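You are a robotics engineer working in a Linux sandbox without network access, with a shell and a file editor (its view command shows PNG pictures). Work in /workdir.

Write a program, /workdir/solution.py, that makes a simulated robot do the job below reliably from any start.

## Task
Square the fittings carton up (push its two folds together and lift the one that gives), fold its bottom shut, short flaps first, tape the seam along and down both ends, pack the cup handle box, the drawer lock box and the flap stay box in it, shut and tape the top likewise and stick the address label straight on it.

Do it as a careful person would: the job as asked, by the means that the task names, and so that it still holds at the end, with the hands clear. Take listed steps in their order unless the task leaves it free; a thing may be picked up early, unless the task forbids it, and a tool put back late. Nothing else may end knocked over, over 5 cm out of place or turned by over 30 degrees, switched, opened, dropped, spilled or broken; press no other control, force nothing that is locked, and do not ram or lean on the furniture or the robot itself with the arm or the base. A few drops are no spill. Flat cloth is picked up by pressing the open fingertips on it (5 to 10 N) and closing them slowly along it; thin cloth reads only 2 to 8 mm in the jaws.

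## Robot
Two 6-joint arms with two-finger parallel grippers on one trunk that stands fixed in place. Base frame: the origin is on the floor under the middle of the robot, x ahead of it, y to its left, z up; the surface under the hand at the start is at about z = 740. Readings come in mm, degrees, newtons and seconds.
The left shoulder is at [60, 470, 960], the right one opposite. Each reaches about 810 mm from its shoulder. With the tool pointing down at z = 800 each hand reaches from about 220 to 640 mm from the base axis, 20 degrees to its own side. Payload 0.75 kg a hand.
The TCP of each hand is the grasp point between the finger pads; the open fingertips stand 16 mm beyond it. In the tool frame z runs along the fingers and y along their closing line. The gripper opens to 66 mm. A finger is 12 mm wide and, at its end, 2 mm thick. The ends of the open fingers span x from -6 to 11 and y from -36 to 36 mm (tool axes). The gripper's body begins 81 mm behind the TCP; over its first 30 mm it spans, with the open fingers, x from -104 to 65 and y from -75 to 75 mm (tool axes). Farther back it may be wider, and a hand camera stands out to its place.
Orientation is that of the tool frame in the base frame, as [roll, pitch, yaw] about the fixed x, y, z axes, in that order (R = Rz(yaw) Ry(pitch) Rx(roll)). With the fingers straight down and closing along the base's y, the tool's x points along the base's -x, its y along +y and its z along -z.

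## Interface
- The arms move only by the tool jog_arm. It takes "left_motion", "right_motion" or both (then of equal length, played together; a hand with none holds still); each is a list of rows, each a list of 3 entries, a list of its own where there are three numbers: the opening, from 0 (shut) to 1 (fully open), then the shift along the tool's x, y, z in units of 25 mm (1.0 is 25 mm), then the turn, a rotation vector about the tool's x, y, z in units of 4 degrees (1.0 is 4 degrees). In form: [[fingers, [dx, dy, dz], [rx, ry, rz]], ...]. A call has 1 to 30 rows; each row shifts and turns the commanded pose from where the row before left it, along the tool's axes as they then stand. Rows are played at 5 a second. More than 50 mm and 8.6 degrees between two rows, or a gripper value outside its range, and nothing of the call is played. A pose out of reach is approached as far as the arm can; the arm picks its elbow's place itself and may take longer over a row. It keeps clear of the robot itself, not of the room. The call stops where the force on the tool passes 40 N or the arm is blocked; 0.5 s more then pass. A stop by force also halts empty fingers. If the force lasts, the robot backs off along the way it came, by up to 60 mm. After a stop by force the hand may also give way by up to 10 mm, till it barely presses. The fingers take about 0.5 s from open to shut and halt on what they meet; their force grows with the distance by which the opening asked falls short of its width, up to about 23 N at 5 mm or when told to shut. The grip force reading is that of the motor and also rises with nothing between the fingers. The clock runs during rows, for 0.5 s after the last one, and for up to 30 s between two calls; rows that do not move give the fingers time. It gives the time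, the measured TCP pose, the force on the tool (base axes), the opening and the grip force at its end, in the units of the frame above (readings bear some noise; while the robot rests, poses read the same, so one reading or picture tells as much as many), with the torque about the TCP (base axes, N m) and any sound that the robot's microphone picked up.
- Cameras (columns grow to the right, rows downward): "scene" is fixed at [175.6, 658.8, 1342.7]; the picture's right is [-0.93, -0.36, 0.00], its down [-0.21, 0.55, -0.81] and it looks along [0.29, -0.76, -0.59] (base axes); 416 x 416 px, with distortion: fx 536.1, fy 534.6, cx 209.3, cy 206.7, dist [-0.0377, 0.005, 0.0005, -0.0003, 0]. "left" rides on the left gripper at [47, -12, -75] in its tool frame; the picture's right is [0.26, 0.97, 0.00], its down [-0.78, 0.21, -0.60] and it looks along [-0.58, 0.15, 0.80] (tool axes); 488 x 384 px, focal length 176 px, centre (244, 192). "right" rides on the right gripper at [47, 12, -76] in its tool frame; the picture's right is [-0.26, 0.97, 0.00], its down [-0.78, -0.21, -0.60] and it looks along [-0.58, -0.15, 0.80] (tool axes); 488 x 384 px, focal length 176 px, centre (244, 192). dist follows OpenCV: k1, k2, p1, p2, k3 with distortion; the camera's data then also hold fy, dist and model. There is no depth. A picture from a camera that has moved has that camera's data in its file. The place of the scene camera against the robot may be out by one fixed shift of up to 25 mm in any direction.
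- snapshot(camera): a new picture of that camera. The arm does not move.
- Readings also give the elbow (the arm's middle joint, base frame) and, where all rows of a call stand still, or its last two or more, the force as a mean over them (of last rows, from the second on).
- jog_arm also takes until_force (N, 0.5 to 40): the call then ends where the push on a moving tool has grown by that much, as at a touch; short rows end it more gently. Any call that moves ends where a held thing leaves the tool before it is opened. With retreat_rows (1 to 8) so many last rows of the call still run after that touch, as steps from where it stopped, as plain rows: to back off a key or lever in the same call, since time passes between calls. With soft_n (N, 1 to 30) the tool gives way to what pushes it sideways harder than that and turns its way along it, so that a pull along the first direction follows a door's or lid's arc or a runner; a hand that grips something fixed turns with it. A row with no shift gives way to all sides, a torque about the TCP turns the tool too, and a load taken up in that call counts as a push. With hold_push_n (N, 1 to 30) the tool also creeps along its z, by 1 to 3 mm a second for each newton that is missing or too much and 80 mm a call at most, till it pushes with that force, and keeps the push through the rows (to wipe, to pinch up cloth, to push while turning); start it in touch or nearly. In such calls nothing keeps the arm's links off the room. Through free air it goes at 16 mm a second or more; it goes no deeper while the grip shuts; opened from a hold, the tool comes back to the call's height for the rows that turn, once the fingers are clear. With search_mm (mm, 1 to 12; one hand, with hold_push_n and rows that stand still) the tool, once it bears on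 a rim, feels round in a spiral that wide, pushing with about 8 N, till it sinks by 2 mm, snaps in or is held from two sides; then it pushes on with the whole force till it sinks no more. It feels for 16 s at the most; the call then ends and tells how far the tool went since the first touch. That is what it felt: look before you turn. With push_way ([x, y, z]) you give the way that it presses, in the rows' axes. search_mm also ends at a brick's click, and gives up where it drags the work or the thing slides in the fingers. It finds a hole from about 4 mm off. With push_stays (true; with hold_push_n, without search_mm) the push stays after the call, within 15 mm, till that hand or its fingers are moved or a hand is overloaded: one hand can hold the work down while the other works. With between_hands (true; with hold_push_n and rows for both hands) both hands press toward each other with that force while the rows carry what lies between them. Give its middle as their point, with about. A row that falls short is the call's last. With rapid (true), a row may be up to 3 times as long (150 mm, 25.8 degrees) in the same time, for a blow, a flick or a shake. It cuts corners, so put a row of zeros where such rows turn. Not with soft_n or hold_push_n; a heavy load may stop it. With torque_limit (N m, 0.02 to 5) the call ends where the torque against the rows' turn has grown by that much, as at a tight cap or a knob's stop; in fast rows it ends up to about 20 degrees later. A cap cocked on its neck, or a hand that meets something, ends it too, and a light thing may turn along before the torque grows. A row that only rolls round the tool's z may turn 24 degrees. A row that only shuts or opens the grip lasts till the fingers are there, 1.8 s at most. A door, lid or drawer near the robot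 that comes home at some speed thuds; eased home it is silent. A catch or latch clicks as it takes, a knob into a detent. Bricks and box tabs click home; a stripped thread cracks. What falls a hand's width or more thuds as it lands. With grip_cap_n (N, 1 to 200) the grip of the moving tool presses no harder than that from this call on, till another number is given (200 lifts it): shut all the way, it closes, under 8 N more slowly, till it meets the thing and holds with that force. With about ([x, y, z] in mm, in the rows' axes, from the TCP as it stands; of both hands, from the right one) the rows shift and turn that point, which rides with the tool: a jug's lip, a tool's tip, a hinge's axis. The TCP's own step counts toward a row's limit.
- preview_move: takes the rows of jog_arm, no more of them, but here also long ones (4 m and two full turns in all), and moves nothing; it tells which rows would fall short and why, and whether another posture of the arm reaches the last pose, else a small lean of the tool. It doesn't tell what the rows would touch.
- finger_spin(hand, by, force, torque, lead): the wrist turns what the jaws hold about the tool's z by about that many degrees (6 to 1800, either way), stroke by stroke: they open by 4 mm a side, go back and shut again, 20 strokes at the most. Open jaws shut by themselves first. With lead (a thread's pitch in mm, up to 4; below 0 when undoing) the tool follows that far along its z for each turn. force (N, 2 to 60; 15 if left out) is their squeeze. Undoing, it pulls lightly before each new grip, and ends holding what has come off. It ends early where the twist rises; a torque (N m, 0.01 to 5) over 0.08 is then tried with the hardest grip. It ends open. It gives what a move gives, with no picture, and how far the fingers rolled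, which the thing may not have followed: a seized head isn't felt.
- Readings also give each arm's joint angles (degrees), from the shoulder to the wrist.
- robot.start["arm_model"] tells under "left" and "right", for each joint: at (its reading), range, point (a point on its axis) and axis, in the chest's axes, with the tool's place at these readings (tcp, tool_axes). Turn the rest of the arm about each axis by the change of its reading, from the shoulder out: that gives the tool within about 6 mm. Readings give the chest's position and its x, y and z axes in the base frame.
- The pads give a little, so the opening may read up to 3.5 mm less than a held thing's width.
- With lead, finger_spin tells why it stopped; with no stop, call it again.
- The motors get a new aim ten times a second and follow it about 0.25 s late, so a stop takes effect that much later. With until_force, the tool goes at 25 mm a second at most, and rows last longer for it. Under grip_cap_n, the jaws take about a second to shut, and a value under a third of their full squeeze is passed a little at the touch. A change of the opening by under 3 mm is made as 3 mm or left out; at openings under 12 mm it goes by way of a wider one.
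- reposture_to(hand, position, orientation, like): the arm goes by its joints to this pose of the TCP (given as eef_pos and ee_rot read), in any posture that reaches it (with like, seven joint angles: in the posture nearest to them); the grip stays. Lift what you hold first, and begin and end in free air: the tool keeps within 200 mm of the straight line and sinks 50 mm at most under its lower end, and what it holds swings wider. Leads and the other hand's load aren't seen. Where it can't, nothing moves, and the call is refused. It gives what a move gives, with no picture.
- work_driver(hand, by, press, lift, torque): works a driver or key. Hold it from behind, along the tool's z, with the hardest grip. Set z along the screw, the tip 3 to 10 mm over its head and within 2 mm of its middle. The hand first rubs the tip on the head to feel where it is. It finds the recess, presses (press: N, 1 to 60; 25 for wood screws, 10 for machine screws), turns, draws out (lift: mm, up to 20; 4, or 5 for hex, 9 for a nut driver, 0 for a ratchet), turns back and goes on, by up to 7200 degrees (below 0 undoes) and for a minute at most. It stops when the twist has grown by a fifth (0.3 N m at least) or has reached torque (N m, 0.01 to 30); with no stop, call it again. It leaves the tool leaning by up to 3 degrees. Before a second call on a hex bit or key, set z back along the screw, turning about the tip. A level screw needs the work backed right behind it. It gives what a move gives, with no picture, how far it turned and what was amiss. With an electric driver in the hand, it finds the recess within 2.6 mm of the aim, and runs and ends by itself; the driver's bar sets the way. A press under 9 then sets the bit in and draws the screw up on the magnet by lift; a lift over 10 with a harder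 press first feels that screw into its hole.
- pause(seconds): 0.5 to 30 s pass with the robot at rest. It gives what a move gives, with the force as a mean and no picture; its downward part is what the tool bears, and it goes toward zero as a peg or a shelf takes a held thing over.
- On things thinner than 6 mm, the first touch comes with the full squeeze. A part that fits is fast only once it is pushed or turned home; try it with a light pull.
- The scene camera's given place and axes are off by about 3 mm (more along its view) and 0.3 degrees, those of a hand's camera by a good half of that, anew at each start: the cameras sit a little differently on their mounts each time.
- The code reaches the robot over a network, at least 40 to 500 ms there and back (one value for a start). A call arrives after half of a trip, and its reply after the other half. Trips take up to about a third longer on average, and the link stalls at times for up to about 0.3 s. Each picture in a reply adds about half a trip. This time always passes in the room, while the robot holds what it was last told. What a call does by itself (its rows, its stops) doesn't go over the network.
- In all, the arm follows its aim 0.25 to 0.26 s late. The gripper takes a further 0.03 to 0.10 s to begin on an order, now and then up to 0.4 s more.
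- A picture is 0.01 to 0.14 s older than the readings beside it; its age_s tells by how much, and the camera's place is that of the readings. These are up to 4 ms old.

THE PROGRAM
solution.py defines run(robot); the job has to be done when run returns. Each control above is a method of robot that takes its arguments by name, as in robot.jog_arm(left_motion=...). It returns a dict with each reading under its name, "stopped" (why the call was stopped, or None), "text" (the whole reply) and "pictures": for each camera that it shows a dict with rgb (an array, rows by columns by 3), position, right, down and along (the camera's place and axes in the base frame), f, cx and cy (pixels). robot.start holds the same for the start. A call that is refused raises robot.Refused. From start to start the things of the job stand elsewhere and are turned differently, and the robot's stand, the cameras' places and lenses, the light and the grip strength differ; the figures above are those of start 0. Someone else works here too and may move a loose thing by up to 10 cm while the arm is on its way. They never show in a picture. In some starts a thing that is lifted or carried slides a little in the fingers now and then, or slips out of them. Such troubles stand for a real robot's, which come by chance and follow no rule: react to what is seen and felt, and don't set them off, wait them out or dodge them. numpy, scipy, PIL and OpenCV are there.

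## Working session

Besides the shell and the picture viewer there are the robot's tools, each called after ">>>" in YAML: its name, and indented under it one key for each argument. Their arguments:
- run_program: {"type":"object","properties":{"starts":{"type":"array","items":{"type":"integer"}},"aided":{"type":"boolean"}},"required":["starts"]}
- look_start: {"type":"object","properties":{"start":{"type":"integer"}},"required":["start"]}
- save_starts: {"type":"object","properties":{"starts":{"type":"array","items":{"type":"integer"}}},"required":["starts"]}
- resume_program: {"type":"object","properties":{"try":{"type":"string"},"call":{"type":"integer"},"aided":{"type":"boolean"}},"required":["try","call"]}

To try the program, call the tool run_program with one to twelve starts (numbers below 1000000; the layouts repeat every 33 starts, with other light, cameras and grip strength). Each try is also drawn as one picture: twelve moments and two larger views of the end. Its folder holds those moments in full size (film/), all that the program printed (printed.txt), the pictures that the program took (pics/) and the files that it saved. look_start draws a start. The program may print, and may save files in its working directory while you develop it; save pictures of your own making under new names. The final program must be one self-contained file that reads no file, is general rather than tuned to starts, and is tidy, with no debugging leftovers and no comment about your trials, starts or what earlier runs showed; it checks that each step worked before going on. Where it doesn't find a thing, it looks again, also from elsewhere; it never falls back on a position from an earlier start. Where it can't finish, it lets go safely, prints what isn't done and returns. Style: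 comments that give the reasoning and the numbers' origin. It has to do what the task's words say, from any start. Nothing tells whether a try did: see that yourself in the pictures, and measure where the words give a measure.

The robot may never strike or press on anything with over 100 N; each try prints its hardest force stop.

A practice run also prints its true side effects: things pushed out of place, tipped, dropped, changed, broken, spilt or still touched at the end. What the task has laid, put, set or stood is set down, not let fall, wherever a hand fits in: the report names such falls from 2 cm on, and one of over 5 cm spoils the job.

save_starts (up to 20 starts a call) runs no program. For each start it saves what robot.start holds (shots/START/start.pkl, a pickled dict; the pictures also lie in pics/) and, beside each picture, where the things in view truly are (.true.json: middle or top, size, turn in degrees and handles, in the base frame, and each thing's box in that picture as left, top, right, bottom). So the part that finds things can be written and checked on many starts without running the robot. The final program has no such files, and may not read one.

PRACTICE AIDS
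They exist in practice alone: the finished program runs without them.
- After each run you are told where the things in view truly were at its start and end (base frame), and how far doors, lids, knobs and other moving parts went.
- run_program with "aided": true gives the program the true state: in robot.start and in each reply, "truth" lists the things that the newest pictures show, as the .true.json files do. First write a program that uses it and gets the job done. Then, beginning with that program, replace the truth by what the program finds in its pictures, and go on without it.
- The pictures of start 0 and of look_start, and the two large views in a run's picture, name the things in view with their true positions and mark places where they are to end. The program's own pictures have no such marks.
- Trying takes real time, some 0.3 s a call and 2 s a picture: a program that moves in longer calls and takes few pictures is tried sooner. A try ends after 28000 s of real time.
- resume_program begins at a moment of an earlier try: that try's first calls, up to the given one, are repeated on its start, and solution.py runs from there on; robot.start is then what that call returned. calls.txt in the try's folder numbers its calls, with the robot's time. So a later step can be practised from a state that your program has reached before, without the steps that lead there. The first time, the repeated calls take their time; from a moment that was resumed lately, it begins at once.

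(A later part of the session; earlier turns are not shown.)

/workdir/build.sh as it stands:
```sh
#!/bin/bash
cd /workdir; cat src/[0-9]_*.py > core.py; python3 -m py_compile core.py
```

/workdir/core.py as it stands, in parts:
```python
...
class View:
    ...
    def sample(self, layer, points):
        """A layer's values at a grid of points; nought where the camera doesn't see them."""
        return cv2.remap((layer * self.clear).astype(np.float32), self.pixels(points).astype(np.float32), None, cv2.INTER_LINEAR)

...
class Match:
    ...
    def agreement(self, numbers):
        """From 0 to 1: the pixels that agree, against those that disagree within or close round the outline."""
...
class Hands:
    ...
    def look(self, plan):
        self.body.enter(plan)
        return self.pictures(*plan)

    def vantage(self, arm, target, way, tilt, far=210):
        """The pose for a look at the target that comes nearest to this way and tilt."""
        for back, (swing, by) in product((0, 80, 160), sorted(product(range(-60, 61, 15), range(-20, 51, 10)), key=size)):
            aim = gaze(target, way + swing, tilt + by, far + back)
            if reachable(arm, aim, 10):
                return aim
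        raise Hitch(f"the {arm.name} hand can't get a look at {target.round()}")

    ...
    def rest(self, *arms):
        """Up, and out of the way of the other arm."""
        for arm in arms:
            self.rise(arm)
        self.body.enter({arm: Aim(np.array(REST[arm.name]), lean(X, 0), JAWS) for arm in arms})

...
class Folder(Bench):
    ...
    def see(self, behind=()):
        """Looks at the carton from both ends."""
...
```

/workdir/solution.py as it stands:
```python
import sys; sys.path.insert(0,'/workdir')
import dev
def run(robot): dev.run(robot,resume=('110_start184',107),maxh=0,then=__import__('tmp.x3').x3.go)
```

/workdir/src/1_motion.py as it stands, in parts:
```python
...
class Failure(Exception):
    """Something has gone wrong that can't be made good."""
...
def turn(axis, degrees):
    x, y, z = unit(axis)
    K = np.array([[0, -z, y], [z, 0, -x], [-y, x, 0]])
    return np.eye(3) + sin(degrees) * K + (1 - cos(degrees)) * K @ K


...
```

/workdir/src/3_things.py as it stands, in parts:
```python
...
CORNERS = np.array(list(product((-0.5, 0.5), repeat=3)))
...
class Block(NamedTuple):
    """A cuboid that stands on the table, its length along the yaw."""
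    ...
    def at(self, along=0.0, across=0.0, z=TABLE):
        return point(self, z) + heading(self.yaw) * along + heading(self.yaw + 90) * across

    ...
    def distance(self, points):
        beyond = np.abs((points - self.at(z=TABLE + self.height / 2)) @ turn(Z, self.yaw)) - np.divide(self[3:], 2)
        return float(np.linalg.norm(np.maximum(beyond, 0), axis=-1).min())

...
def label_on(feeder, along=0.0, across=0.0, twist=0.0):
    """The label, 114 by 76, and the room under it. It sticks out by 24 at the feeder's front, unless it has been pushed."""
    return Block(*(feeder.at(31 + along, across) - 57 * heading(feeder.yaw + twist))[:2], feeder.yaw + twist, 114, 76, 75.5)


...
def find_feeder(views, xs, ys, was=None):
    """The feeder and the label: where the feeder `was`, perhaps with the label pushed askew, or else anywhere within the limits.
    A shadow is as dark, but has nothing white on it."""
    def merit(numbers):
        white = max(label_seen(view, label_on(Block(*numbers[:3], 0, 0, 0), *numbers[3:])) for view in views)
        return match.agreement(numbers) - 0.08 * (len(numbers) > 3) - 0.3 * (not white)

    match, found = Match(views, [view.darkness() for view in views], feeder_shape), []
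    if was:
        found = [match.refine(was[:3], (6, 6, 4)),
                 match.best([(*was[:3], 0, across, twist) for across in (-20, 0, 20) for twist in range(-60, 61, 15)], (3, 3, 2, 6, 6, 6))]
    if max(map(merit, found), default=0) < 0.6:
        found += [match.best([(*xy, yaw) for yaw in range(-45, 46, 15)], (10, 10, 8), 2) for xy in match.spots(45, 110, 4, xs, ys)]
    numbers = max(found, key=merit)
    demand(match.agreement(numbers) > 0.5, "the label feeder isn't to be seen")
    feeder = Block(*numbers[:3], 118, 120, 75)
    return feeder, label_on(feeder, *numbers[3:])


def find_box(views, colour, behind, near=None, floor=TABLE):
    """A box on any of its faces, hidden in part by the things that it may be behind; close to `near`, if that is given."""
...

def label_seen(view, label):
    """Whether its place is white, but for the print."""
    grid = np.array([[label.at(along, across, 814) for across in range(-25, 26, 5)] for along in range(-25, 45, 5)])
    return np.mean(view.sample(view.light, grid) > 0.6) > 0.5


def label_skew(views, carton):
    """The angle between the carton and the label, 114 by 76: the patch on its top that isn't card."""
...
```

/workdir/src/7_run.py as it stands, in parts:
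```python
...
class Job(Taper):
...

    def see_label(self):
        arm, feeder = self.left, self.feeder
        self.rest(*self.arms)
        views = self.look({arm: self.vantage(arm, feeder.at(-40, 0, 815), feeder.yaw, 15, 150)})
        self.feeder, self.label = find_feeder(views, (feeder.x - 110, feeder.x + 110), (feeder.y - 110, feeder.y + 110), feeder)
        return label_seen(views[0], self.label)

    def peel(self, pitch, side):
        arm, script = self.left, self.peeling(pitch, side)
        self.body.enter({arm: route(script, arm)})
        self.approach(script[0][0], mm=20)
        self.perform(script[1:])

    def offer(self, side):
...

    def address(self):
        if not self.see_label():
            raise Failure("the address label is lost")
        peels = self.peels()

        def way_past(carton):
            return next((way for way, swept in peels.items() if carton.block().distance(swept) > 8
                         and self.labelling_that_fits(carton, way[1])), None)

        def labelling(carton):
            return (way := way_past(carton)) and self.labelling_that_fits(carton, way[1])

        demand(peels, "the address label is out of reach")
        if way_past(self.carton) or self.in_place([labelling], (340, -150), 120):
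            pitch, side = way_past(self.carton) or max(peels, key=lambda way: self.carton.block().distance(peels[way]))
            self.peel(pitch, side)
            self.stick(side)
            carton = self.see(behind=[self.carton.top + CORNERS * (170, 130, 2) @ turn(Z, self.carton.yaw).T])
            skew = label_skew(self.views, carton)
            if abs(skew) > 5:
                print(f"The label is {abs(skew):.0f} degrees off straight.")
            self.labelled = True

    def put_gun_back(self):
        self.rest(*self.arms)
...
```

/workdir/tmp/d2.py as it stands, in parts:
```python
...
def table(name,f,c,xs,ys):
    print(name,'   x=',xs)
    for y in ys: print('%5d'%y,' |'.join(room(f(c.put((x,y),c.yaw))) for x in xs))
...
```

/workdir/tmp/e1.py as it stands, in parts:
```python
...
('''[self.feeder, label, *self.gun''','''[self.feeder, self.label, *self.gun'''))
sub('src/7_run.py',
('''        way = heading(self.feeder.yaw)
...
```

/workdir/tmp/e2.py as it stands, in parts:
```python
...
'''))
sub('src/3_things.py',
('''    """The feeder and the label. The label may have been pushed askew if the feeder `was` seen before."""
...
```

```bash
cd /workdir && cat src/5_carton.py
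```

```text
TOUCH = 746.0   # leaning fingertips touch the table at this height
TAPING_PLACE = (355, -132), 140   # in the middle of the places where the wrists have room for the whole strip


def route(script, arm):
    return [aim for plan, _ in script for aim in plan.get(arm, ())]


def shifted(script, by):
    return [({arm: [aim.moved(by.get(arm, 0)) for aim in aims] for arm, aims in plan.items()}, mm) for plan, mm in script]


class Folder(Bench):
    """Moving and folding the carton. A script is a list of (plan, mm a row): its first plan leads through
    free air to just short of the carton. Scripts depend on the carton's place alone, so they also serve to
    find a place where the hands can do them."""

    guesses = ()      # the states that the carton may be in, if it has been touched since it was last seen
    creased = False   # whether the upper short flaps have been creased
    holder = None     # the hand that must hold its short flap down
    alarms = 0
    shifts = 0        # how often it has been moved for the step in hand
    cramped = False   # whether there is room for that step only with the margins cut

    def see(self, behind=()):
        """Looks at the carton from both ends."""
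        for _ in range(2 * bool(self.guesses)):
            block = self.guesses[0].block()
            target, way = block.at(z=TABLE + max(block.height - 70, 0)), np.clip(wrap(block.yaw - 100, 180) + 100, 70, 135)
            self.views = self.look({arm: self.vantage(arm, target, way + 90 + 90 * arm.side, 40) for arm in self.arms})
            self.carton = find_carton(self.views, *self.guesses, behind=behind)
            if size(self.carton.middle[:2] - block[:2]) < 45:
                break
            self.guesses = tuple(guess.put(self.carton, self.carton.yaw) for guess in self.guesses)   # it is seen badly from here
        self.guesses = ()
        return self.carton

    def fits(self, script, *arms):
        return script and all(self.clear(aims, "carton") and reachable(arm, aims, 1.5 if self.cramped else 4)
                              for arm in arms or self.arms if (aims := route(script, arm)))

    def room(self, carton):
        return min(map(carton.block().apart, self.obstacles("carton")))

    def suits(self, carton, *scripts):
        """It stands with its middle well on the table but short of the leaflet at the back, touches nothing,
        and the hands can do these scripts."""
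        inside, apart = (55, 4) if self.cramped else (65 if carton.lying else 80, 8)
        return (self.near_edge + inside < carton.x < max(self.near_edge + 140, 410) and self.room(carton) > apart
                and all(self.fits(script(carton)) for script in scripts))

    def place_for(self, scripts, xy, yaw):
        """The place nearest to xy that suits, if possible with 8 mm to spare, which is how well the carton can be set down.
        The scripts after the first only save moving it again: they are given up if there is no room for all."""
        @cache
        def suits(dx, dy, by):
            return self.suits(self.carton.put(np.add(xy, (dx, dy)), yaw + by), *scripts)

        places = sorted(product(range(-64, 121, 8), range(-200, 161, 8), (0, 8, -8)), key=lambda place: size(np.multiply(place, (1, 1, 8))))
        for spare, (dx, dy, by) in product((8, 0), places):
            if all(suits(dx + a * spare, dy + b * spare, by) for a, b in ((0, 0), (1, 0), (-1, 0), (0, 1), (0, -1))):
                return self.carton.put(np.add(xy, (dx, dy)), yaw + by)
        return self.place_for(scripts[:-1], xy, yaw) if scripts[1:] else None

    def stage(self, goal):
        """The goal, or a corner on the way to it if the straight way passes too close to something."""
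        def narrowest(by):
            return min(15, *(self.room(a.towards(b, share)) for a, b in ((self.carton, by), (by, goal)) for share in (0.2, 0.4, 0.6, 0.8)))

        corners = (goal.put(xy, yaw) for xy in ((goal.x, self.carton.y), (self.carton.x, goal.y)) for yaw in (self.carton.yaw, goal.yaw))
        return max([goal, *filter(self.suits, corners)], key=lambda by: narrowest(by) + 4 * (by is goal))

    def in_place(self, scripts, xy, yaw, within=12):
        """Whether the carton lies well for these scripts. If not, it is moved towards a place where it does."""
        carton, shut = self.carton, bool(self.carton.long_left + self.carton.long_right > 20)
        shifts, self.shifts = self.shifts, 0
        for self.cramped in (False, True):
            if abs(wrap(carton.yaw - yaw)) < within and self.suits(carton, *scripts):
                return True
            if goal := self.place_for(scripts + [lambda there: self.sliding(there, there)] * shut, xy, carton.yaw + wrap(yaw - carton.yaw)):
                break
        demand(goal, "there is no room to work on the carton")
        if size(np.subtract(goal, carton)[:3] * (1, 1, 2)) < 4 * shifts:   # it comes no nearer than this
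            return True
        self.shifts, goal = shifts + 1, self.stage(goal) if shifts < 3 else goal
        if carton.shear < 60:
            self.drag_carton(goal)
        elif carton.lying:
            self.carry(goal)
        elif shut:
            self.slide(goal)
        else:
            self.work(self.towing(carton, goal), goal)
        return False

    def begin(self, script, *outcomes):
        """Goes to the beginning of a script and makes sure that the carton is still there."""
        plan = script[0][0]
        self.rest(*(arm for arm in self.arms if arm not in plan))
        self.guesses = (self.carton,)
        self.body.enter({arm: route(script, arm) for arm in plan})
        self.approach(plan)
        self.check_carton(self.pictures(*plan))
        self.guesses = *outcomes, self.carton

    def check_carton(self, views, behind=()):
        there = still_there(views, self.carton, [*behind, self.feeder.corners(), self.label.corners()], self.alarms)
        self.alarms = 0 if there else self.alarms + 1
        demand(there, "the carton has been moved")

    def perform(self, script, **options):
        for plan, mm in script:
            self.move(plan, mm, 5, **options)

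    def work(self, script, *outcomes):
        self.begin(script, *outcomes)
        self.perform(script[1:])

    # ---- moving it

    def drag_carton(self, goal):
        """The flat carton is drawn by its top. Two hands turn it by 50 degrees at a time;
        if the left one can't reach, the right one fetches it."""
        carton, by = self.carton, np.clip(goal.yaw - self.carton.yaw, -50, 50)
        top, goal = TABLE + 10, goal._replace(yaw=carton.yaw + by)
        middles = {share: carton.towards(goal, share).middle for share in np.linspace(0, 1, 5)}
        routes = {arm: self.pressing(arm, [middle + 100 * arm.side * heading(90 + by * (share - 0.5)) for share, middle in middles.items()],
                                     top, tilts=(30, 45, 55, 15)) for arm in self.arms}
        if not all(routes.values()):
            routes, goal = {self.right: self.pressing(self.right, middles.values(), top)}, goal._replace(yaw=carton.yaw)
            demand(routes[self.right], "the carton is out of reach")
        self.begin([({arm: [aims[0].moved(Z * 90)] for arm, aims in routes.items()}, 35)], goal)
        self.drag(routes, 5)

    def sliding(self, carton, goal):
        """With its long flaps folded it has no handle: the fingers stand astride two opposite corners,
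        half way up the walls, or near their top where the arms' plate is in the way."""
        def corner(arm, share, out=0, up=0):
            there, (tilt, camera_up) = carton.towards(goal, share), leans[arm]
            reach = (there.u * LONG + diagonal * SHORT * heading(there.yaw - there.shear)) * arm.side / 2
            return Aim(there.middle + reach + unit(reach) * (out - 11) + Z * (up + height), lean(-unit(reach), tilt, camera_up), 30)

        for height, diagonal in product((-10, 35), (1, -1)):
            options = {arm: product((40, 25, 55), (False, True)) for arm in self.arms}
            leans = {arm: next(options[arm]) for arm in self.arms}
            while all(leans.values()):
                script = [(self.both(corner, (0, 22, 130), (0, 22)), 30), (self.both(corner, (0,)), 8),
                          (self.both(corner, *zip(np.linspace(0, 1, 7)[1:])), 12), (self.both(corner, (1, 22)), 12),
                          (self.both(corner, (1, 22, 130)), 35)]
                unfit = [arm for arm in self.arms if not self.fits(script, arm)]
                if not unfit:
                    return script
                leans.update({arm: next(options[arm], None) for arm in unfit})
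        return None

    def slide(self, goal):
        """In one go, or else to a stage from which the hands can take it on by its other corners."""
        stages = [self.carton.towards(goal._replace(x=goal.x + out / share), share) for out in (0, 15, 30) for share in (1, 0.6, 0.3, 0.05)]
        scripts = [(stage, script) for stage in stages if self.suits(stage) and (script := self.sliding(self.carton, stage))]
        demand(scripts, "the carton's corners are out of reach")
        stage, script = next(((stage, script) for stage, script in scripts if self.sliding(stage, goal)), scripts[0])
        self.work(script, stage)

    def towing(self, carton, goal):
        """The right hand pinches the near long flap and bends it out a little. The crease then bears the far
        wall, which would else drag on the table and shear the open tube."""
        def pinch(share, up, gap, bent=0):
            there = carton.towards(goal, share)
            R = turn(there.u, -bent * (not carton.lower_shut))
            return Aim(there.top - there.n * 77 + R @ Z * (42 + up), R @ lean(there.u, tilt), gap)

        for tilt in (0, 15, 30):
            script = [({self.right: [pinch(*station) for station in stations]}, mm) for stations, mm in (
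                ([(0, 75, 40), (0, 45, 40)], 35), ([(0, 0, 40)], 15), ([(0, 0, 0)] * 3, 15),
                ([(share, 0.5, 0, 8) for share in np.linspace(0, 1, 7)], 15), ([(1, 0, 0), *[(1, 0, 33)] * 3], 15), ([(1, 70, 33)], 30))]
            if self.fits(script):
                break
        return script

    def carrying(self, carton, goal, rolls, lifts, hold):
        """The open fingertips of both hands clamp the short walls, `hold` off their middle, and carry the carton
        or roll it about the line between them, just clear of the table. The hands come in `lifts` off the level;
        from about 15 degrees on they hold far less well."""
        corners = np.concatenate(carton.parts()) - carton.middle - hold
        end = goal.middle + turn(Z, goal.yaw - carton.yaw) @ turn(carton.u, rolls[1] - rolls[0]) @ hold

        def clamp(arm, share, up, apart, force=0):
            roll, lift = (a + (b - a) * share for a, b in (rolls, lifts))
            u, lowest = carton.towards(goal, share).u, (corners @ turn(carton.u, roll - rolls[0])[2]).min()
            p = point((carton.middle + hold) * (1 - share) + end * share, TABLE - lowest + up)
            return Aim(p + u * arm.side * apart, turn(u, roll) @ lean(-u * arm.side, 90 - lift), JAWS, -u * arm.side * force)

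        return [(self.both(clamp, (0, 80, 150), (0, 0, 135)), 35),
                (self.both(clamp, (0, 0, 116), (0, 0, 112, 15)), 8),
                (self.both(clamp, *((share, 12, 112, 15) for share in np.linspace(0, 1, 7))), 12),
                (self.both(clamp, (1, 0, 112, 15)), 6),
                (self.both(clamp, (1, 0, 112), (1, 0, 140)), 10),
                (self.both(clamp, (1, 110, 170)), 35)]

    def carry(self, goal):
        """The lying tube is clamped wherever on its walls the hands can get at it. If they can't,
        the right one's open fingertips push it to the left, which also straightens it."""
        carton, roll = self.carton, 90 if self.carton.lower_shut else -90
        for self.cramped, lift, off in product((False, True), (0, 12, -12), (0, 18, -18, 34, -34)):
            if self.fits(script := self.carrying(carton, goal, (roll, roll), (lift, lift), 25 * Z + off * carton.n)):
                return self.work(script, goal)
        pushing = [Aim(point(carton.middle - Y * out, z), lean(Y, 50), JAWS) for out, z in ((170, 920), (155, 790), (70, 790), (110, 790))]
        self.work([({self.right: pushing[:2]}, 35), ({self.right: pushing[2:]}, 10), ({self.right: pushing[:1]}, 35)],
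                  carton._replace(y=carton.y + 45))

    def rolled(self, carton):
        """A quarter turn: the tube onto its top flaps, and once its bottom is taped, back and over onto that."""
        if carton.lying:
            return carton._replace(lying=0, shear=90, yaw=90)
        return Carton(carton.x, carton.y, 90, lying=1, lower_shut=1)

    def rolling(self, carton, goal=None):
        """Fingertips spread along the 150 mm of the walls hold the open tube square; across them, it would fold up.
        When it lies it is held high, for the fingers' rail then stands on end."""
        hold = carton.lying * (25 * Z + 20 * carton.lower_shut * carton.n)
        first = -90 if carton.lying and not carton.lower_shut else 90
        return self.room(self.rolled(carton)) > 4 and self.carrying(carton, goal or self.rolled(carton), (first, 0), (0, 12), hold)

    def roll(self):
        if self.in_place([self.rolling], (320, -165), 90):
            carton, rolled = self.carton, self.rolled(self.carton)
            # As it is stood up, it is also taken as far as can be towards the middle, where the flaps are folded.
            # For most of the way it takes up as much room as when it lies, and 20 mm more while its far end rises.
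            goals = [rolled.put((max(315, self.near_edge + 92), y), 90) for y in np.arange(-40, carton.y, -20) if carton.lying]
            goal = next((goal for goal in goals if self.suits(goal) and self.room(carton.towards(goal, 0.8)) > 20
                         and self.fits(self.rolling(carton, goal))), rolled)
            self.work(self.rolling(carton, goal), goal)

    # ---- squaring it

    def squaring(self, carton):
        """The left fingertips hold one fold on the table, the right ones push against the other and lift it.
        The creases spring back by 45 degrees, so the walls are bent on to their stop at 135: the hands keep
        squeezing the two folds together while the carton rocks up on the fold between them."""
        u, first = carton.u, max(carton.shear - 5, 0)
        held = point(carton, TOUCH + 1.5) + u * (112 + 75 * cos(carton.shear))
        pivot = point(held - u * 222, 744)

        def press(arm, angle, inwards, up=0):
            if arm is self.left:
                return Aim(held - u * min(inwards if angle == first else 10, 10) + Z * up, lean(-u, 48), JAWS)
            return Aim(pivot + Z * (max(151 * sin(angle), 3.5) + up) + u * (inwards - 151 * cos(angle)), lean(u, 40), JAWS)

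        def squeeze(arm, angle, rocked, lift, inwards=3, up=0):
            wall, foot = Z * sin(angle - rocked) - u * cos(angle - rocked), pivot - 12 * u - Z
            folds = foot + 222 * (u * cos(rocked) + Z * sin(rocked)) + 7 * wall, foot + 150 * wall
            along = unit(folds[1] - folds[0]) * inwards
            if arm is self.left:
                R = lean(-u, 90 - lift)
                return Aim(folds[0] + along + 6 * R[:, 0] + Z * up, R, JAWS)
            return Aim(folds[1] - along + Z * up / 3, lean(u, 40 + 0.7 * rocked), JAWS)

        lifting = ((10, 20), (20, 20), (30, 20), (40, 15), (50, 5), (70, 0), (85, 0), (97, 0))   # slowly at first: it takes time to give
        return [(self.both(press, (first, -14, 120), (first, -14, 25)), 35),
                (self.both(press, (first, -14)), 8),
                (self.both(press, (first, 10)), 5),
                *((self.both(press, *stations), mm) for part, mm in ((lifting[:3], 4), (lifting[3:], 8))
                  if (stations := [station for station in part if station[0] > first])),
                (self.both(squeeze, (104, 6, 33), (112, 12, 22), (122, 17, 12), (132, 21, 6), (137, 22, 5, 8)), 7),
                (self.both(squeeze, (125, 15, 14), (112, 7, 28), (100, 1, 38), (90, 0, 40, 0), (84, 0, 40, -10)), 7),
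                (self.both(squeeze, (84, 0, 40, -55, 150)), 35)]

    def square(self):
        def opened(carton, shear=83, slid=55):   # it slides to the right as it is rocked
            return carton.put(point(carton, 0) + carton.u * (75 * (cos(carton.shear) - cos(shear)) - slid), carton.yaw)._replace(shear=shear)

        if self.in_place([self.squaring, lambda there: self.rolling(opened(there))], (335, -225), 90, within=6):
            script = self.squaring(self.carton)
            self.begin(script, opened(self.carton), opened(self.carton, 35, 12))
            if self.carton.shear < 15:
                # The folds are only 7 mm thick, so the fingertips feel for the table.
                # Then they keep just off it: leaning as they do, they would dig in.
                self.bear({arm: aims[0] for arm, aims in script[1][0].items()}, 3)
                script = shifted(script, {arm: Z * (self.body.pose(arm)[0][2] - TOUCH) for arm in self.arms})
                self.approach({arm: [aims[0].moved(Z * 8), aims[0].moved(Z)] for arm, aims in script[1][0].items()}, mm=5)
            self.perform(script[2:] if self.carton.shear < 15 else script[1:])

    def truing(self, carton):
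        """Fingers astride the two sharp corners of the standing tube push these together, 12 degrees past square."""
        def corner(arm, off, out=0, up=0):
            diagonal = carton.u * (LONG + SHORT * sin(off)) + carton.n * SHORT * cos(off) * (1 if carton.shear < 90 else -1)
            way = unit(diagonal) * arm.side
            return Aim(carton.middle + way * (size(diagonal) / 2 - 10 + out) + Z * (28 + up), lean(-way, 62), 30)

        off = abs(carton.shear - 90)
        return [(self.both(corner, (off, 50, 90), (off, 35)), 35),
                (self.both(corner, (off,), (-12,), (0, 10)), 6),
                (self.both(corner, (0, 35), (0, 60, 100)), 30)]

    def true_up(self):
        if self.in_place([self.truing], (345, -150), 120 if self.carton.shear < 90 else 60):
            self.work(self.truing(self.carton), self.carton._replace(shear=90))

    # ---- folding the flaps

    def folding_short(self, carton):
        """Each hand's inner finger folds a short flap in. A flap springs back to about half the angle that it was
        bent to, so the jaws then straddle the wall and pinch the flap against it: from 165 degrees it ends level."""
        def straddle(arm, out, up, gap=56, tilt=0, push=np.zeros(2)):
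            way = carton.u * arm.side
            R = turn(np.cross(Z, way), tilt)
            return Aim(carton.middle + way * out + Z * (HINGE_SHORT + up) + R @ way * gap / 2, R @ lean(carton.n, 0), gap,
                       -way * push[0] - Z * push[1])

        def fold(arm, angle):
            far, face = 50 - angle / 8, np.array([cos(angle), sin(angle)])
            return straddle(arm, *(111 - far * sin(angle), far * cos(angle)) + 4 * face, 56, 18 - angle / 7, 3 * face)

        return [(self.both(straddle, (160, 110, 56, 18), (140, 55, 56, 18)), 35),
                (self.both(straddle, (121, 50, 56, 18)), 10),
                (self.both(fold, *zip(range(15, 91, 15))), 10),
                (self.both(straddle, (71, -10), (71, -33)), 8),
                (self.both(straddle, (86, -33, 30), *[(99, -33, 14)] * 3), 4),
                (self.both(straddle, (71, -33), (71, -33), (71, 37), (100, 110, 56, 20)), 10)]

    def fold_short_flaps(self):
        if self.in_place([self.folding_short], (325, -60), 90):
            script = self.folding_short(self.carton)
            self.begin(script, self.carton._replace(short=88))
            self.perform(script[1:-1])
            # A box in its way keeps a flap from being creased far enough: then the jaws stay wider.
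            widest = max(self.arms, key=self.body.gap)
            self.holder = widest if self.body.gap(widest) > 18 else None
            self.perform(script[-1:])
            self.creased = True

    def folding_long(self, carton):
        """Both long flaps at once, so that the pushes cancel: they take 7 N each, and the carton weighs about 1 N.
        But a short flap that stands over 8 degrees high jams them. Then one hand holds that flap level, and the
        carton with it, while the other folds a long flap over it and holds that for the second one."""
        holder, other = self.holder, self.arms[self.holder is self.left]

        def on_flap(arm, angle, force, far, off=4):
            out = carton.n * arm.side
            way, face = Z * cos(angle) - out * sin(angle), out * cos(angle) + Z * sin(angle)
            return Aim(carton.middle + Z * HINGE_LONG + out * 77 + way * far + face * (off + angle / 30), lean(-Y * arm.side, 45), 0, -face * force)

        def fold(arms, *stations):
            return {arm: [on_flap(arm, *station) for station in stations] for arm in arms}

        def folding(*arms):
            return [(fold(arms, (angle, 7.5 * min(angle / 12, 1), 64 - angle / 10)), 6) for angle in (0, 10, 18, 27, 38, 50, 63, 77, 90)]

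        def hold(*stations):
            return {holder: [Aim(carton.middle + (80 * carton.u + 25 * carton.n) * holder.side + Z * (HINGE_SHORT + 2 + up),
                                 lean(-carton.u * holder.side, 25), 0, -force * Z) for up, force in stations]}

        ready = (0, 0, 125, 30), (0, 0, 62, 30)
        leaving = fold(self.arms, (90, 5, 55), (75, 4, 55), (60, 2, 55), (40, 0, 55, 8), (30, 0, 70, 40)), 10
        if not holder:
            return [(fold(self.arms, *ready), 35), *folding(*self.arms), leaving]
        return [(hold((110, 0), (45, 0)) | fold([other], *ready), 35), (hold((15, 0), (0, 18)), 6),
                *folding(other), (fold([other], (90, 18, 55)), 6),
                (hold((0, 0), (110, 0)), 20), (fold([holder], *ready), 35), *folding(holder), leaving]

    def fold_long_flaps(self):
        """The carton is first turned to where it will be taped, for with these flaps folded it is harder to move."""
        if max(self.carton.long_left, self.carton.long_right) > 20:   # one has been creased, so the pushes wouldn't cancel
            self.holder = self.right if self.carton.long_left < 20 else self.left
        if self.in_place([self.folding_long, self.taping], *TAPING_PLACE):
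            script, n, extra, lower = self.folding_long(self.carton), self.carton.n, 0.0, dict.fromkeys(self.arms, 0.0)
            self.begin(script, self.carton._replace(long_left=47, long_right=47))
            for plan, mm in script[1:]:
                self.move({arm: [aim._replace(push=aim.push - n * extra * (arm is self.left) * (aim.push @ n < -1)).moved(-Z * lower[arm])
                                 for aim in aims] for arm, aims in plan.items()}, mm)
                for arm in plan:   # friction in the shoulder may keep the fingertips over a steep flap's edge
                    steep = abs(arm.aim.push[2]) <= abs(arm.aim.push @ n)
                    lower[arm] = steep * max(0.3 * lower[arm] + 0.7 * self.body.lag(arm)[2], 0)
                # The left arm is pushed across its first joint, which is soft: it adds 0.14 N for each mm that it trails.
                extra += 0.14 * self.body.lag(self.left) @ n * (self.left.aim.push @ n < -1)
                self.creased = abs(self.body.force(self.right) @ n) < 18
                demand(self.creased, "the long flaps jam on the short ones")
```

```bash
cd /workdir && cat src/6_tape.py; cat rs.sh fresh.py sm.sh tl.sh
```

```text
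HANDLE = 24.0   # the gun's handle, between the jaws
# Where the gun is picked up. Nearer by, the leaning hand would touch the robot;
# turned less, the wrist would have to pass through straight.
STAND = Gun(410, -650, 15)
TIPPING_PLACE = Gun(380, -570, -15)   # where the hand can lean far over to either side


class Taper(Folder):
    """The tape gun, in the right hand."""

    # Where the fingertips are on the gun, in its axes. The hand leans towards the head, so that the gun
    # can hang from it; from a grip straight across the handle it would swing down and creep out.
    usual_grasp = grasp = np.array([41.0, 0, -18]), lean(X, 45, camera_up=True)
    strips = 0        # how many have been begun on this end of the carton
    gun_home = None   # where it lay before it was first touched

    def see_gun(self):
        arm, gun = self.right, self.gun
        views = self.look({arm: self.vantage(arm, point(gun, TABLE) + 70 * heading(gun.yaw), gun.yaw, 0, 260)})
        try:
            self.gun = find_gun(views, self.carton, gun)
        except Hitch:
            self.gun = find_gun(self.sweep(arm), self.carton)
        self.gun_home = self.gun_home or self.gun

    def on_handle(self, gun, up=0, gap=JAWS):
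        """From above; with the hand the other way round if the gun, as last seen, points back at the robot.
        An upright hand reaches 555 from its shoulder: beyond that it leans out."""
        p, R = gun.pose()
        p = p + R[:, 0] * LIES[gun.lie][3]
        out = point(p - self.right.shoulder, 0)
        R = turn(np.cross(out, Z), np.clip((size(out) - 555) / 3.5, 0, 40)) @ lean(heading(gun.yaw), 0, abs(wrap(self.gun.yaw)) > 115)
        return Aim(point(p, max(p[2] - 21, TABLE + 8 + abs(R[2, 1]) * JAWS / 2) + up), R, gap)

    def tipping(self, gun, tipped):
        """The hand rolls it past its balance: that is at 26 degrees when it stands on edge, at 66 when it lies on its face."""
        (p, R), grip = gun.pose(), self.on_handle(gun)
        for share in np.linspace(0, 0.55 if tipped.lie in (FLAT, FACE_DOWN) else 0.88, 5)[1:]:
            q, Q = between((p, R), tipped.pose(), share)
            q[2] = TABLE + 4 - (np.concatenate(GUN + [LOOSE_END]) @ Q[2]).min()
            aim = Aim(q + Q @ R.T @ (grip.p - p), Q @ R.T @ grip.R, JAWS)
            yield aim.moved(Z * max(TABLE + 8 - hand([aim])[:, 2].min(), 0)).opened(0)

    def handle_gun(self, there, lie):
        """Draws the gun there by its handle, and tips it if it is to lie another way. The open hand
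        comes upright before it rises, or its lower finger would take the handle along."""
        arm, gun, end = self.right, self.gun, there._replace(lie=lie)
        aims = [self.on_handle(there, 1, 0), *(self.tipping(there, end) if there.lie != lie else ())]
        leaving = [self.on_handle(end, up) for up in (2, 130)]
        self.body.enter({arm: [self.on_handle(gun, 130), self.on_handle(gun), *aims, *leaving]})
        self.approach({arm: self.on_handle(gun, 55)})
        self.gun = find_gun(self.pictures(arm), self.carton, gun)
        if self.gun.lie == gun.lie and size(np.subtract(self.gun, gun)[:2]) < 30:
            self.move({arm: self.on_handle(self.gun)}, 15)
            self.grip(arm)
            self.move({arm: aims}, 12, 5, holding=HANDLE)
            self.gun = end
            self.grip(arm, JAWS)
            self.move({arm: leaving}, 25)
        self.rise(arm, 1000)

    def shift_gun(self, goal):
        """If it has fallen some other way up, it is first turned back, a quarter at a time; a raised handle is pressed down."""
        for _ in range(7):
            self.see_gun()
            gun, place = self.gun, goal if self.gun.lie == FLAT else TIPPING_PLACE
            by = wrap(place.yaw - gun.yaw)
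            if gun.lie == FLAT and size(np.subtract(gun, goal)[:2]) < 15 and abs(by) < 8:
                return
            there = Gun(*place[:2], gun.yaw + np.clip(by, -90, 90), HEAD_UP if gun.lie == HANDLE_UP else gun.lie)
            self.handle_gun(there, there.lie if abs(by) > 90 else HEAD_UP if gun.lie == FACE_DOWN else FLAT)
        raise Hitch("the tape gun won't lie where it should")

    def gun_at(self, p, R, gap=0):
        return Aim(p + R @ self.grasp[0], R @ self.grasp[1], gap)

    def roller_at(self, p, way, angle, push=np.zeros(3)):
        """The roller's middle at p, rolling along `way`; at -90 degrees the gun hangs straight down."""
        R = frame(np.cross(Z, way), way * cos(angle) + Z * sin(angle))
        aim = self.gun_at(p - R @ ROLLER, R)
        return aim._replace(push=push, at=p - aim.p)

    def raising(self, gun):
        """Up by the handle while the head stays on the table, then low over it and round towards the carton."""
        p, R = gun.pose()
        head = point(p + R[:, 0] * 248, TABLE)
        swing = [self.gun_at(head + Q @ (p - head) + Z * min(angle, 3) - R[:, 0] * max(1.5 * angle - 30, 0), Q @ R)
                 for angle in range(0, 61, 10) for Q in [turn(R[:, 1], angle)]]
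        return swing, [swing[-1].moved(30 * Z - 20 * R[:, 0])] + [
            self.roller_at(np.array([x, y, z]), heading(way), angle)
            for x, y, z, way, angle in ((480, -540, 790.0, -30, -80), (440, -480, 800.0, 30, -90), (450, -400, 800.0, 90, -90))]

    def reaching(self, gun):
        grip, way = self.gun_at(*gun.pose(), JAWS), heading(gun.yaw)
        return [Aim(grip.p + 110 * Z + 35 * way, lean(way, 20, camera_up=True), JAWS), grip.moved(35 * Z), grip]

    def take_gun(self):
        arm = self.right
        self.shift_gun(STAND)
        above, near, grip = self.reaching(self.gun)
        self.body.enter({arm: [above, near, grip, *sum(self.raising(self.gun), [])]})
        self.approach({arm: near}, mm=20)
        self.move({arm: grip}, 10, rest=2)
        self.grip(arm)
        demand(abs(self.body.gap(arm) - HANDLE + 2) < 5, "the tape gun isn't in the jaws")
        (p, R), (tips, axes) = self.gun.pose(), self.body.pose(arm)
        self.grasp = (tips - p) @ R * (1, 0, 1), R.T @ grip.R
        swing, carry = self.raising(self.gun)
        self.move({arm: swing[1:]}, 15, 4, holding=HANDLE)
        arm.load = 3.5, (np.array([120, 15, 0]) - self.grasp[0]) @ self.grasp[1]   # its weight is mostly the roll's
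        self.move({arm: carry}, 30, 6, holding=HANDLE)

    def check_grasp(self, views):
        self.grasp = find_grasp(views, *self.body.pose(self.right), self.grasp, self.carton.parts())

    def lay_gun_down(self):
        """If it has slid in the jaws it is laid so much farther out, so that the hand ends where it began. The hand
        leans no more than it did then, or its housing would meet the table: that turns the gun back in the jaws."""
        arm = self.right
        with suppress(Hitch):
            self.check_grasp(self.pictures(arm))
        x, y, _ = point(self.gun, 0) + heading(self.gun.yaw) * max(self.usual_grasp[0][0] - self.grasp[0][0], 0)
        self.gun = self.gun._replace(x=x, y=y)
        swing, carry = self.raising(self.gun)
        self.grasp = np.array([self.grasp[0][0], 0, self.usual_grasp[0][2]]), self.usual_grasp[1]
        above, near, grip = self.reaching(self.gun)
        swing = [Aim(point(aim.p, max(aim.p[2], grip.p[2])), grip.R if aim.R[2, 2] > grip.R[2, 2] else aim.R) for aim in swing]
        self.move({arm: carry[::-1]}, 30, 6, holding=HANDLE)
        arm.load = 0.0, np.zeros(3)
        self.move({arm: swing[::-1]}, 15, 4, holding=HANDLE)
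        self.grip(arm, JAWS)
        self.move({arm: [near, above]})

    def taping(self, carton):
        """The left hand holds the flaps shut, at first astride the seam and then beside it. The roller, 12 in radius,
        runs up one end wall, along the seam and down the other; the tape takes hold from about 5 N on. At the far
        wall the gun leans well ahead, so that the roller meets it and the blade stays off the tape."""
        u, n, top = carton.u, carton.n, carton.top

        def astride(up, force=0):
            return Aim(top + 80 * u + up * Z, lean(-u, 40), JAWS, -force * Z)

        def beside(up, force=0, along=20, across=52):
            return Aim(top + along * u + across * n + up * Z, lean(heading(carton.yaw + 115), 55), 0, -force * Z)

        def roll(*stations):
            return {self.right: [self.roller_at(top + along * u + up * Z, u, angle, force * (u * cos(way) + Z * sin(way)))
                                 for along, up, angle, force, way in stations]}

        return [({self.left: [astride(65)]}, 35),
                (roll((-170, -58, -90, 0, 0), (-137, -58, -90, 0, 0)), 15),
                ({self.left: [astride(40, 5), astride(20, 12), astride(10, 12)]}, 8),
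                (roll((-124, -58, -90, 0, 0), (-120, -58, -90, 8, 0)), 4),
                *((roll((-120, up, -90, 8, 0)), 8) for up in (-46, -30, -8)),
                # The push eases at the corner, or the roller would shoot over it and the blade cut.
                (roll((-122, -2, -90, 5, 0), (-124, 6, -90, 3, 0), (-123, 17, -90, 2, 0), (-113, 16, -90, 2, -45), (-100, 12, -90, 8, -90)), 4),
                (roll((-20, 12, -90, 8, -90)), 10),
                ({self.left: [astride(10), astride(60), beside(90, 0, 100, 90), beside(25)]}, 30),
                ({self.left: [beside(4, 12)]}, 8),
                (roll((50, 12, -100, 8, -90)), 14),
                (roll((107, 12, -100, 8, -90)), 10),
                # Loaded, it would spring far down the wall from this corner: so it goes round in the air.
                # Its weight and the wall's push turn it by 8 degrees in the jaws: the roller is 25 lower than told.
                (roll((108, 18, -100, 0, 0), (128, 20, -135, 0, 0), (131, 14, -149, 0, 0), (130, 0, -149, 0, 0)), 8),
                (roll((124, 0, -149, 8, 180)), 4),
                (roll((124, -15, -149, 8, 180)), 5),
                (roll((124, -32, -149, 8, 180)), 5),
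                # Tipping the gun back brings the blade onto the tape.
                (roll(*((124, -38, angle, 7, 180) for angle in (-136, -130, -124, -116))), 8),
                (roll((150, -38, -116, 0, 0), (160, 50, -100, 0, 0), (-170, 50, -90, 0, 0)), 30),
                ({self.left: [beside(4), beside(90, 0, 60, 100)]}, 30)]

    def run_tape(self, carton):
        """The roller has to keep within 15 mm of the seam, or the tape doesn't take."""
        arm, shift, views = self.right, np.zeros(3), self.pictures(self.right, self.left)
        self.check_carton(views[1:])
        self.check_grasp(views)
        script = self.taping(carton)
        demand(self.grasp[0][0] > 15 and reachable(arm, route(script, arm), 0), "the tape gun has slid too far in the jaws")
        self.approach({arm: script[1][0][arm][-1]})
        self.guesses, self.body.heard = (carton._replace(long_left=90, long_right=90), carton), ""
        self.perform(script[2:3])
        for plan, mm in script[3:7]:
            shift = self.roll_along(plan[arm], mm, shift)
        demand("rip" in self.body.heard, "the tape doesn't come off the roll")
        self.strips += 1
        for plan, mm in script[7:]:
            if arm in plan:
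                shift = self.roll_along(plan[arm], mm, shift)
            else:
                self.move(plan, mm, 4)

    def roll_along(self, aims, mm, shift):
        """One stretch. The gun pries the jaws apart as it is pressed, so the roller is then fed in by as much as the
        hand has overshot. A hand that is held back at a corner takes it again, wider. Gives the shift from here on."""
        arm, n, first, last = self.right, self.carton.n, aims[0].push, aims[-1].push
        shift = n * (shift @ n) + first * (shift @ first) / max(first @ first, 1)   # a feed holds for one face only
        for _ in range(4):
            self.move({arm: [aim.moved(shift) for aim in aims]}, mm, 4, holding=HANDLE)
            if size(np.cross(first, last)) < 1 or self.body.lag(arm) @ unit(first) > -8:
                break
            shift = shift - 8 * unit(last)
        else:
            raise Hitch("the roller won't go round the corner")
        shift = shift - 0.7 * n * (self.body.lag(arm) @ n + shift @ n)   # back towards the seam
        for _ in range(4 * (size(last) > 7.5)):
            beyond = self.body.lag(arm) @ unit(last)
            if abs(beyond) < 1.5:
                break
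            shift = shift + beyond * unit(last)
            demand(shift @ unit(last) < 32, "the roller has lost the carton")
            self.move({arm: aims[-1].moved(shift)}, 4, holding=HANDLE)
        return shift

    def back_off(self, carton):
        """After a hitch the gun goes back to where the strip begins: over the carton, if it has got that far."""
        arm = self.right
        self.rest(self.left)
        along = (arm.aim.p + arm.aim.R @ self.grasp[1].T @ (ROLLER - self.grasp[0]) - carton.middle) @ carton.u
        aims = [Aim(arm.aim.p - 25 * carton.u, arm.aim.R)]
        if along > -115:
            aims = [Aim(arm.aim.p + 60 * Z - 3 * arm.aim.push, arm.aim.R), self.roller_at(carton.top - 170 * carton.u + 40 * Z, carton.u, -90)]
        with suppress(Hitch):
            self.move({arm: aims}, 15)

    def tape(self):
        if self.in_place([self.taping], *TAPING_PLACE):
            arm, carton, self.guesses = self.right, self.carton, (self.carton,)
            self.rest(*self.arms)
            self.take_gun()
            script = self.taping(carton)
            try:
                self.approach(script[0][0])
                self.approach(script[1][0], holding=HANDLE)
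                self.run_tape(carton)
            except Hitch:
                if self.body.gap(arm) > HANDLE - 9:
                    self.back_off(carton)
                    self.lay_gun_down()
                raise
            self.lay_gun_down()

    def is_taped(self):
        """More than three strips would do no good: then it has to be enough that the flaps stay shut."""
        carton = self.carton
        if carton.long_left <= 80:
            return False
        if min(tape_seen(self.views, carton)) <= 0.8:   # an end wall may have been seen too steeply
            self.views += self.look({arm: self.vantage(arm, carton.top + 113 * arm.side * carton.u, carton.yaw + 90 + 90 * arm.side, 55, 150)
                                     for arm in self.arms})
        whole = min(tape_seen(self.views, carton)) > 0.8
        if not whole and self.strips >= 3:
            print("The tape can't be seen all along the seam and down both ends.")
        return whole or self.strips >= 3
#!/bin/bash
# rs.sh run call [extra args] : make solution.py resume
cd /workdir; ./build.sh; cat > solution.py <<F
import sys; sys.path.insert(0,'/workdir')
import dev
def run(robot): dev.run(robot,resume=('$1',$2),${3:-maxh=0})
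F
import sys; sys.path.insert(0,'/workdir')
import dev
def run(robot): dev.run(robot,maxh=8)
#!/bin/bash
# sm.sh run... : one-line step history + hitches
for r in "$@"; do for d in $(ls -d /workdir/runs/${r}*); do echo "$(basename $d): $(grep '^== \(CP\|STEP\|HITCH\|stopped\)\|Traceback\|Error' $d/log.txt | sed -E "s/== CP ([0-9]+).*/\1/; s/== STEP /:/; s/== HITCH Hitch\((.*)\)/ !!\1 /; s/fold_//; s/_flaps//" | cut -c1-120 | tr '\n' ' ' | sed 's/ :/:/g')"; done; done
#!/bin/bash
# tl.sh run cp [skip] [count]: log from a checkpoint on, terse
d=$(ls -d /workdir/runs/${1}* | sort | tail -1); n=$(grep -n "== CP $2 " $d/log.txt | head -1 | cut -d: -f1)
tail -n +$((n+${3:-0})) $d/log.txt | sed 's/  */ /g; s/\[ /[/g; s/\. / /g; s/\.\]/]/g; s/ o66//g; s/ t[0-9]* / /' | sed -E "s/ (back|front|left|right)B=(90|89)//g; s/ (left|right)W=[0-9]+//g" | awk '/^ heard/{sub(/^ heard /,""); gsub(/, /,""); h=" <"$0">"; next} {print substr($0,1,'${W:-120}') h; h=""}' | head -${4:-40}
```

```bash
cd /workdir && cat > tmp/e3.py <<'E'
from tmp.sub import sub
sub('src/3_things.py',
('''        white = max(label_seen(view, label_on(Block(*numbers[:3], 0, 0, 0), *numbers[3:])) for view in views)
        return match.agreement(numbers) - 0.08 * (len(numbers) > 3) - 0.3 * (not white)
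''','''        return match.agreement(numbers) - 0.08 * (len(numbers) > 3) - 0.3 * (not label_seen(views, *things(numbers)))
'''),
('''    def merit(numbers):
        return match.agreement(numbers) - 0.08''','''    def things(numbers):
        feeder = Block(*numbers[:3], 118, 120, 75)
        return feeder, label_on(feeder, *numbers[3:])

    def merit(numbers):
        return match.agreement(numbers) - 0.08'''),
('''    feeder = Block(*numbers[:3], 118, 120, 75)
    return feeder, label_on(feeder, *numbers[3:])


def find_box''','''    return things(numbers)


def find_box'''),
('''def label_seen(view, label):
    """Whether its place is white, but for the print."""
    grid = np.array([[label.at(along, across, 814) for across in range(-25, 26, 5)] for along in range(-25, 45, 5)])
    return np.mean(view.sample(view.light, grid) > 0.6) > 0.5
''','''def label_seen(views, feeder, label):
    """Whether its place is white, but for the print. Beside the feeder, that would be the table."""
    grid = np.array([[label.at(along, across, 814) for across in range(-25, 26, 5)] for along in range(-25, 45, 5)])
    return feeder.distance(label.at()) < 10 and any(np.mean(view.sample(view.light, grid) > 0.6) > 0.5 for view in views)
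'''))
sub('src/7_run.py',
('''    def see_label(self):
        arm, feeder = self.left, self.feeder
        self.rest(*self.arms)
        views = self.look({arm: self.vantage(arm, feeder.at(-40, 0, 815), feeder.yaw, 15, 150)})
        self.feeder, self.label = find_feeder(views, (feeder.x - 110, feeder.x + 110), (feeder.y - 110, feeder.y + 110), feeder)
        return label_seen(views[0], self.label)
''','''    def see_label(self):
        """Whether it is on the feeder, from the front or else from either side."""
        arm, feeder, views = self.left, self.feeder, []
        self.rest(*self.arms)
        for swing, tilt, far in ((0, 15, 150), (-40, 30, 200), (40, 0, 230)):
            views += self.look({arm: self.vantage(arm, feeder.at(-40, 0, 815), feeder.yaw + swing, tilt, far)})
            with suppress(Hitch):
                found = find_feeder(views, (feeder.x - 110, feeder.x + 110), (feeder.y - 110, feeder.y + 110), feeder)
                if label_seen(views, *found):
                    self.feeder, self.label = found
                    return True
        return False
'''),
('''    def address(self):
        if not self.see_label():
            raise Failure("the address label is lost")
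        peels = self.peels()
''','''    def check_label(self):
        self.guesses = (self.carton,)
        carton = self.see(behind=[self.carton.top + CORNERS * (170, 130, 2) @ turn(Z, self.carton.yaw).T])
        skew = label_skew(self.views, carton)
        if abs(skew) > 5:
            print(f"The label is {abs(skew):.0f} degrees off straight.")
        self.labelled = True

    def address(self):
        if not self.see_label():
            try:
                return self.check_label()
            except Hitch:
                raise Failure("the address label is lost") from None
        peels = self.peels()
'''),
('''            carton = self.see(behind=[self.carton.top + CORNERS * (170, 130, 2) @ turn(Z, self.carton.yaw).T])
            skew = label_skew(self.views, carton)
            if abs(skew) > 5:
                print(f"The label is {abs(skew):.0f} degrees off straight.")
            self.labelled = True

    def put_gun''','''            self.check_label()

    def put_gun'''))
E
python3 -m tmp.e3 && ./build.sh && cat tmp/lb.py && grep -n "label_seen" -r src dry2.py dev.py tmp/lb.py | cut -c1-160
```

```text
import sys; sys.path.insert(0,'/workdir/tmp')
from off import *
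import re,os
for d in sorted(glob.glob('/workdir/runs/10[79]_*')+glob.glob('/workdir/runs/110_*')):
    ov=sorted(glob.glob(d+'/my/ov_*find_feeder.jpg')); ns=[int(re.search(r'ov_(\d+)',os.path.basename(o))[1]) for o in ov]; ns=[n for n in ns if n>100][:2]
    if not ns: continue
    cps=sorted(int(os.path.basename(f)[:-4]) for f in glob.glob(d+'/cp/*.pkl')); cp=max(c for c in cps if c<ns[0])
    job,V=views(os.path.basename(d),cp); f=job.feeder
    for n in ns:
        v=V[n]; t=v.truth['address label']; t0=time.time()
        try: F,L=find_feeder([v],(f.x-110,f.x+110),(f.y-110,f.y+110),f)
        except Hitch as e: print(d[-12:],n,'fail'); continue
        print(d[-12:],n,np.round(F[:3]),np.round(L[:3]),label_seen(v,L),'true',t['centre'][:2],round(wrap(t['yaw']+90,180)),np.round(dev.AGREE[-1],2),'%.0fs'%(time.time()-t0))
src/7_run.py:140:                if label_seen(views, *found):
src/3_things.py:197:        return match.agreement(numbers) - 0.08 * (len(numbers) > 3) - 0.3 * (not label_seen(views, *things(numbers)))
src/3_things.py:309:def label_seen(views, feeder, label):
dev.py:86:for n in ('label_skew','label_seen','tape_seen'):
tmp/lb.py:13:        print(d[-12:],n,np.round(F[:3]),np.round(L[:3]),label_seen(v,L),'true',t['centre'][:2],round(wrap(t['yaw']+90,180)),np.round(dev.AGREE[-1],
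```

```bash
cd /workdir && sed -i 's/label_seen(v,L)/label_seen([v],F,L)/' tmp/lb.py && (timeout 500 python3 tmp/lb.py 2>&1 | cut -c1-150 | tail -32) ; sed -n 80,92p dev.py; python3 dry2.py 5 2>&1 | tail -4 | cut -c1-300
```

```text
107_start147 636 [481.  88.  -8.] [456.  91.  -8.] True true [447.0, 97.0] -8 0.73 0s
107_start163 569 [520.  62.  25.] [490.  48.  26.] True true [488.0, 48.0] 26 0.79 0s
107_start163 585 [520.  62.  25.] [490.  48.  25.] True true [488.0, 48.0] 26 0.79 0s
107_start173 591 [578. 180.  -2.] [552. 181.  -2.] True true [549.0, 184.0] -1 0.75 0s
109_start170 797 [480.  13.  -6.] [463.  41. -45.] True true [468.0, 47.0] -44 0.8 0s
109_start170 848 [474.  12.  -4.] [454.  51. -36.] True true [459.0, 62.0] -42 0.63 0s
109_start174 705 [600. 130.  15.] [575. 123.  15.] True true [569.0, 120.0] 15 0.67 0s
109_start176 530 [575. 201.   4.] [549. 199.   4.] True true [543.0, 199.0] 4 0.82 0s
109_start177 515 [670.  73. -25.] [641.  86. -25.] True true [638.0, 91.0] -24 0.81 0s
109_start178 513 [635. 187.  -0.] [609. 187.  -0.] True true [605.0, 190.0] 0 0.76 0s
109_start179 556 [646.  62.  -6.] [620.  65.  -6.] True true [622.0, 61.0] -8 0.74 0s
109_start181 572 [634.  86.  12.] [601.  79.  14.] True true [599.0, 84.0] 14 0.81 0s
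109_start182 520 [492.  87.  11.] [466.  82.  11.] True true [463.0, 76.0] 11 0.82 0s
110_start170 745 [471.  14.  -5.] [446.  16.  -5.] True true [450.0, 22.0] -5 0.85 0s
110_start170 761 [473.  14.  -5.] [447.  16.  -5.] True true [450.0, 22.0] -5 0.81 0s
110_start175 550 [663. 300.  36.] [636. 284.  35.] True true [632.0, 284.0] 35 0.75 0s
110_start180 788 [479.  88.  -8.] [453.  92.  -8.] True true [447.0, 97.0] -8 0.76 0s
110_start183 644 [569. 107.   2.] [543. 106.   2.] True true [538.0, 107.0] 3 0.83 0s
110_start184 783 [564. 145. -29.] [542. 158. -29.] True true [539.0, 165.0] -28 0.66 0s
110_start184 808 [570. 142. -29.] [ 691.  200. -131.] False true [251.0, 9.0] -86 0.74 0s
110_start185 563 [539.  94.   4.] [513.  92.   4.] True true [508.0, 92.0] 3 0.77 0s
110_start186 736 [555.  50.   3.] [520.  48.   3.] True true [515.0, 50.0] 3 0.78 0s
110_start187 652 [485.  47.  -1.] [459.  47.  -1.] True true [460.0, 52.0] -1 0.81 0s
110_start188 544 [495. 101.  10.] [469.  97.  10.] True true [466.0, 106.0] 11 0.8 0s
110_start189 521 [533. 143.  -5.] [507. 145.  -5.] True true [508.0, 144.0] -5 0.8 0s
_fg=core.find_grasp
def fg(*a):
    try: r=_fg(*a)
    except core.Hitch: say('   find_grasp FAILED',AGREE[-1:]); overlay('grasp'); raise
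    R=a[2]@r[1].T; say('   find_grasp',r[0].round(1),core.rotation_vector(r[1]@core.Taper.usual_grasp[1].T).round(1),last(),'handle',(a[1]-R@r[0]).round(),tr('red tape gun')); overlay('grasp'); return r
core.find_grasp=fg
for n in ('label_skew','label_seen','tape_seen'):
    if hasattr(core,n): logged(n,lambda a,r,n=n:(last() if AGREE else '')+tr('address label' if 'label' in n else 'red tape gun'))
def checkpoint(job,tag):
    b=job.body; r=b.robot; b.robot=None; reply=b.reply; b.reply={k:v for k,v in reply.items() if k!='pictures'}; views=job.__dict__.pop('views',None)
    os.makedirs('cp',exist_ok=True); pickle.dump(job,open(f'cp/{TAP.n}.pkl','wb')); b.robot=r; job.views=views
    say(f'== CP {TAP.n} {tag} t{reply["clock"]:.0f}')
_next=core.Job.next_step; SEEN=[]
5 ok {'t': 1174, 'calls': 436, 'pics': 138, 'rep': 15} cpu 13
   !! prepare: right hits gun  @[ 365. -590.  748.]
```

```bash
cd /workdir && ./sm.sh 110_start170 110_start184 | cut -c1-1500; ./rs.sh 110_start184 773 "maxh=3"; ls runs | tail -5
```

```text
110_start170: 100:square 115:square 129:square 158:roll  !!"row 2 (row 2: the arm would meet the robot's body; short by 5.0 mm and 0.0 degrees)"  185:roll 195:roll 211:roll 228:short 244:true_up 256:short 268:true_up 280:short 292:short 305:long 317:long 334:tape 389:roll 402:roll 413:roll 428:roll 440:pack 455:pack 488:pack 494:pack 525:pack 531:pack 560:pack 566:short 576:long 588:long  !!'the carton has been moved'  602:long 614:long 631:tape  !!'the thing has left the fingers'  654:tape 735:address 753:address == HITCH Failure('the address label is lost') 
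110_start184: 81:square 94:square 107:square  !!'stopped in row 14 (right hand): the force on the tool passed its limit at 40 N (the readings are from after the stop 135:square 160:square 172:square 198:roll 216:short 234:long 246:long 263:tape  !!'the thing has left the fingers'  289:tape 409:roll 422:roll 433:roll 448:roll 460:pack 475:pack 505:pack 511:pack 539:pack 545:pack  !!'the thing has left the fingers'  570:pack 599:pack 605:short 615:long 627:long 644:tape  !!'the tape gun has slid too far in the jaws'  683:tape  !!'the thing has left the fingers'  718:tape 773:address  !!"the label can't be brought over the carton"  800:address  !!'the address label is out of reach'  814:address  !!'the address label is out of reach'  828:address  !!'the address label is out of reach'  == stopped 
110_start188
110_start189
111_start184
112_start184
113_start184
```

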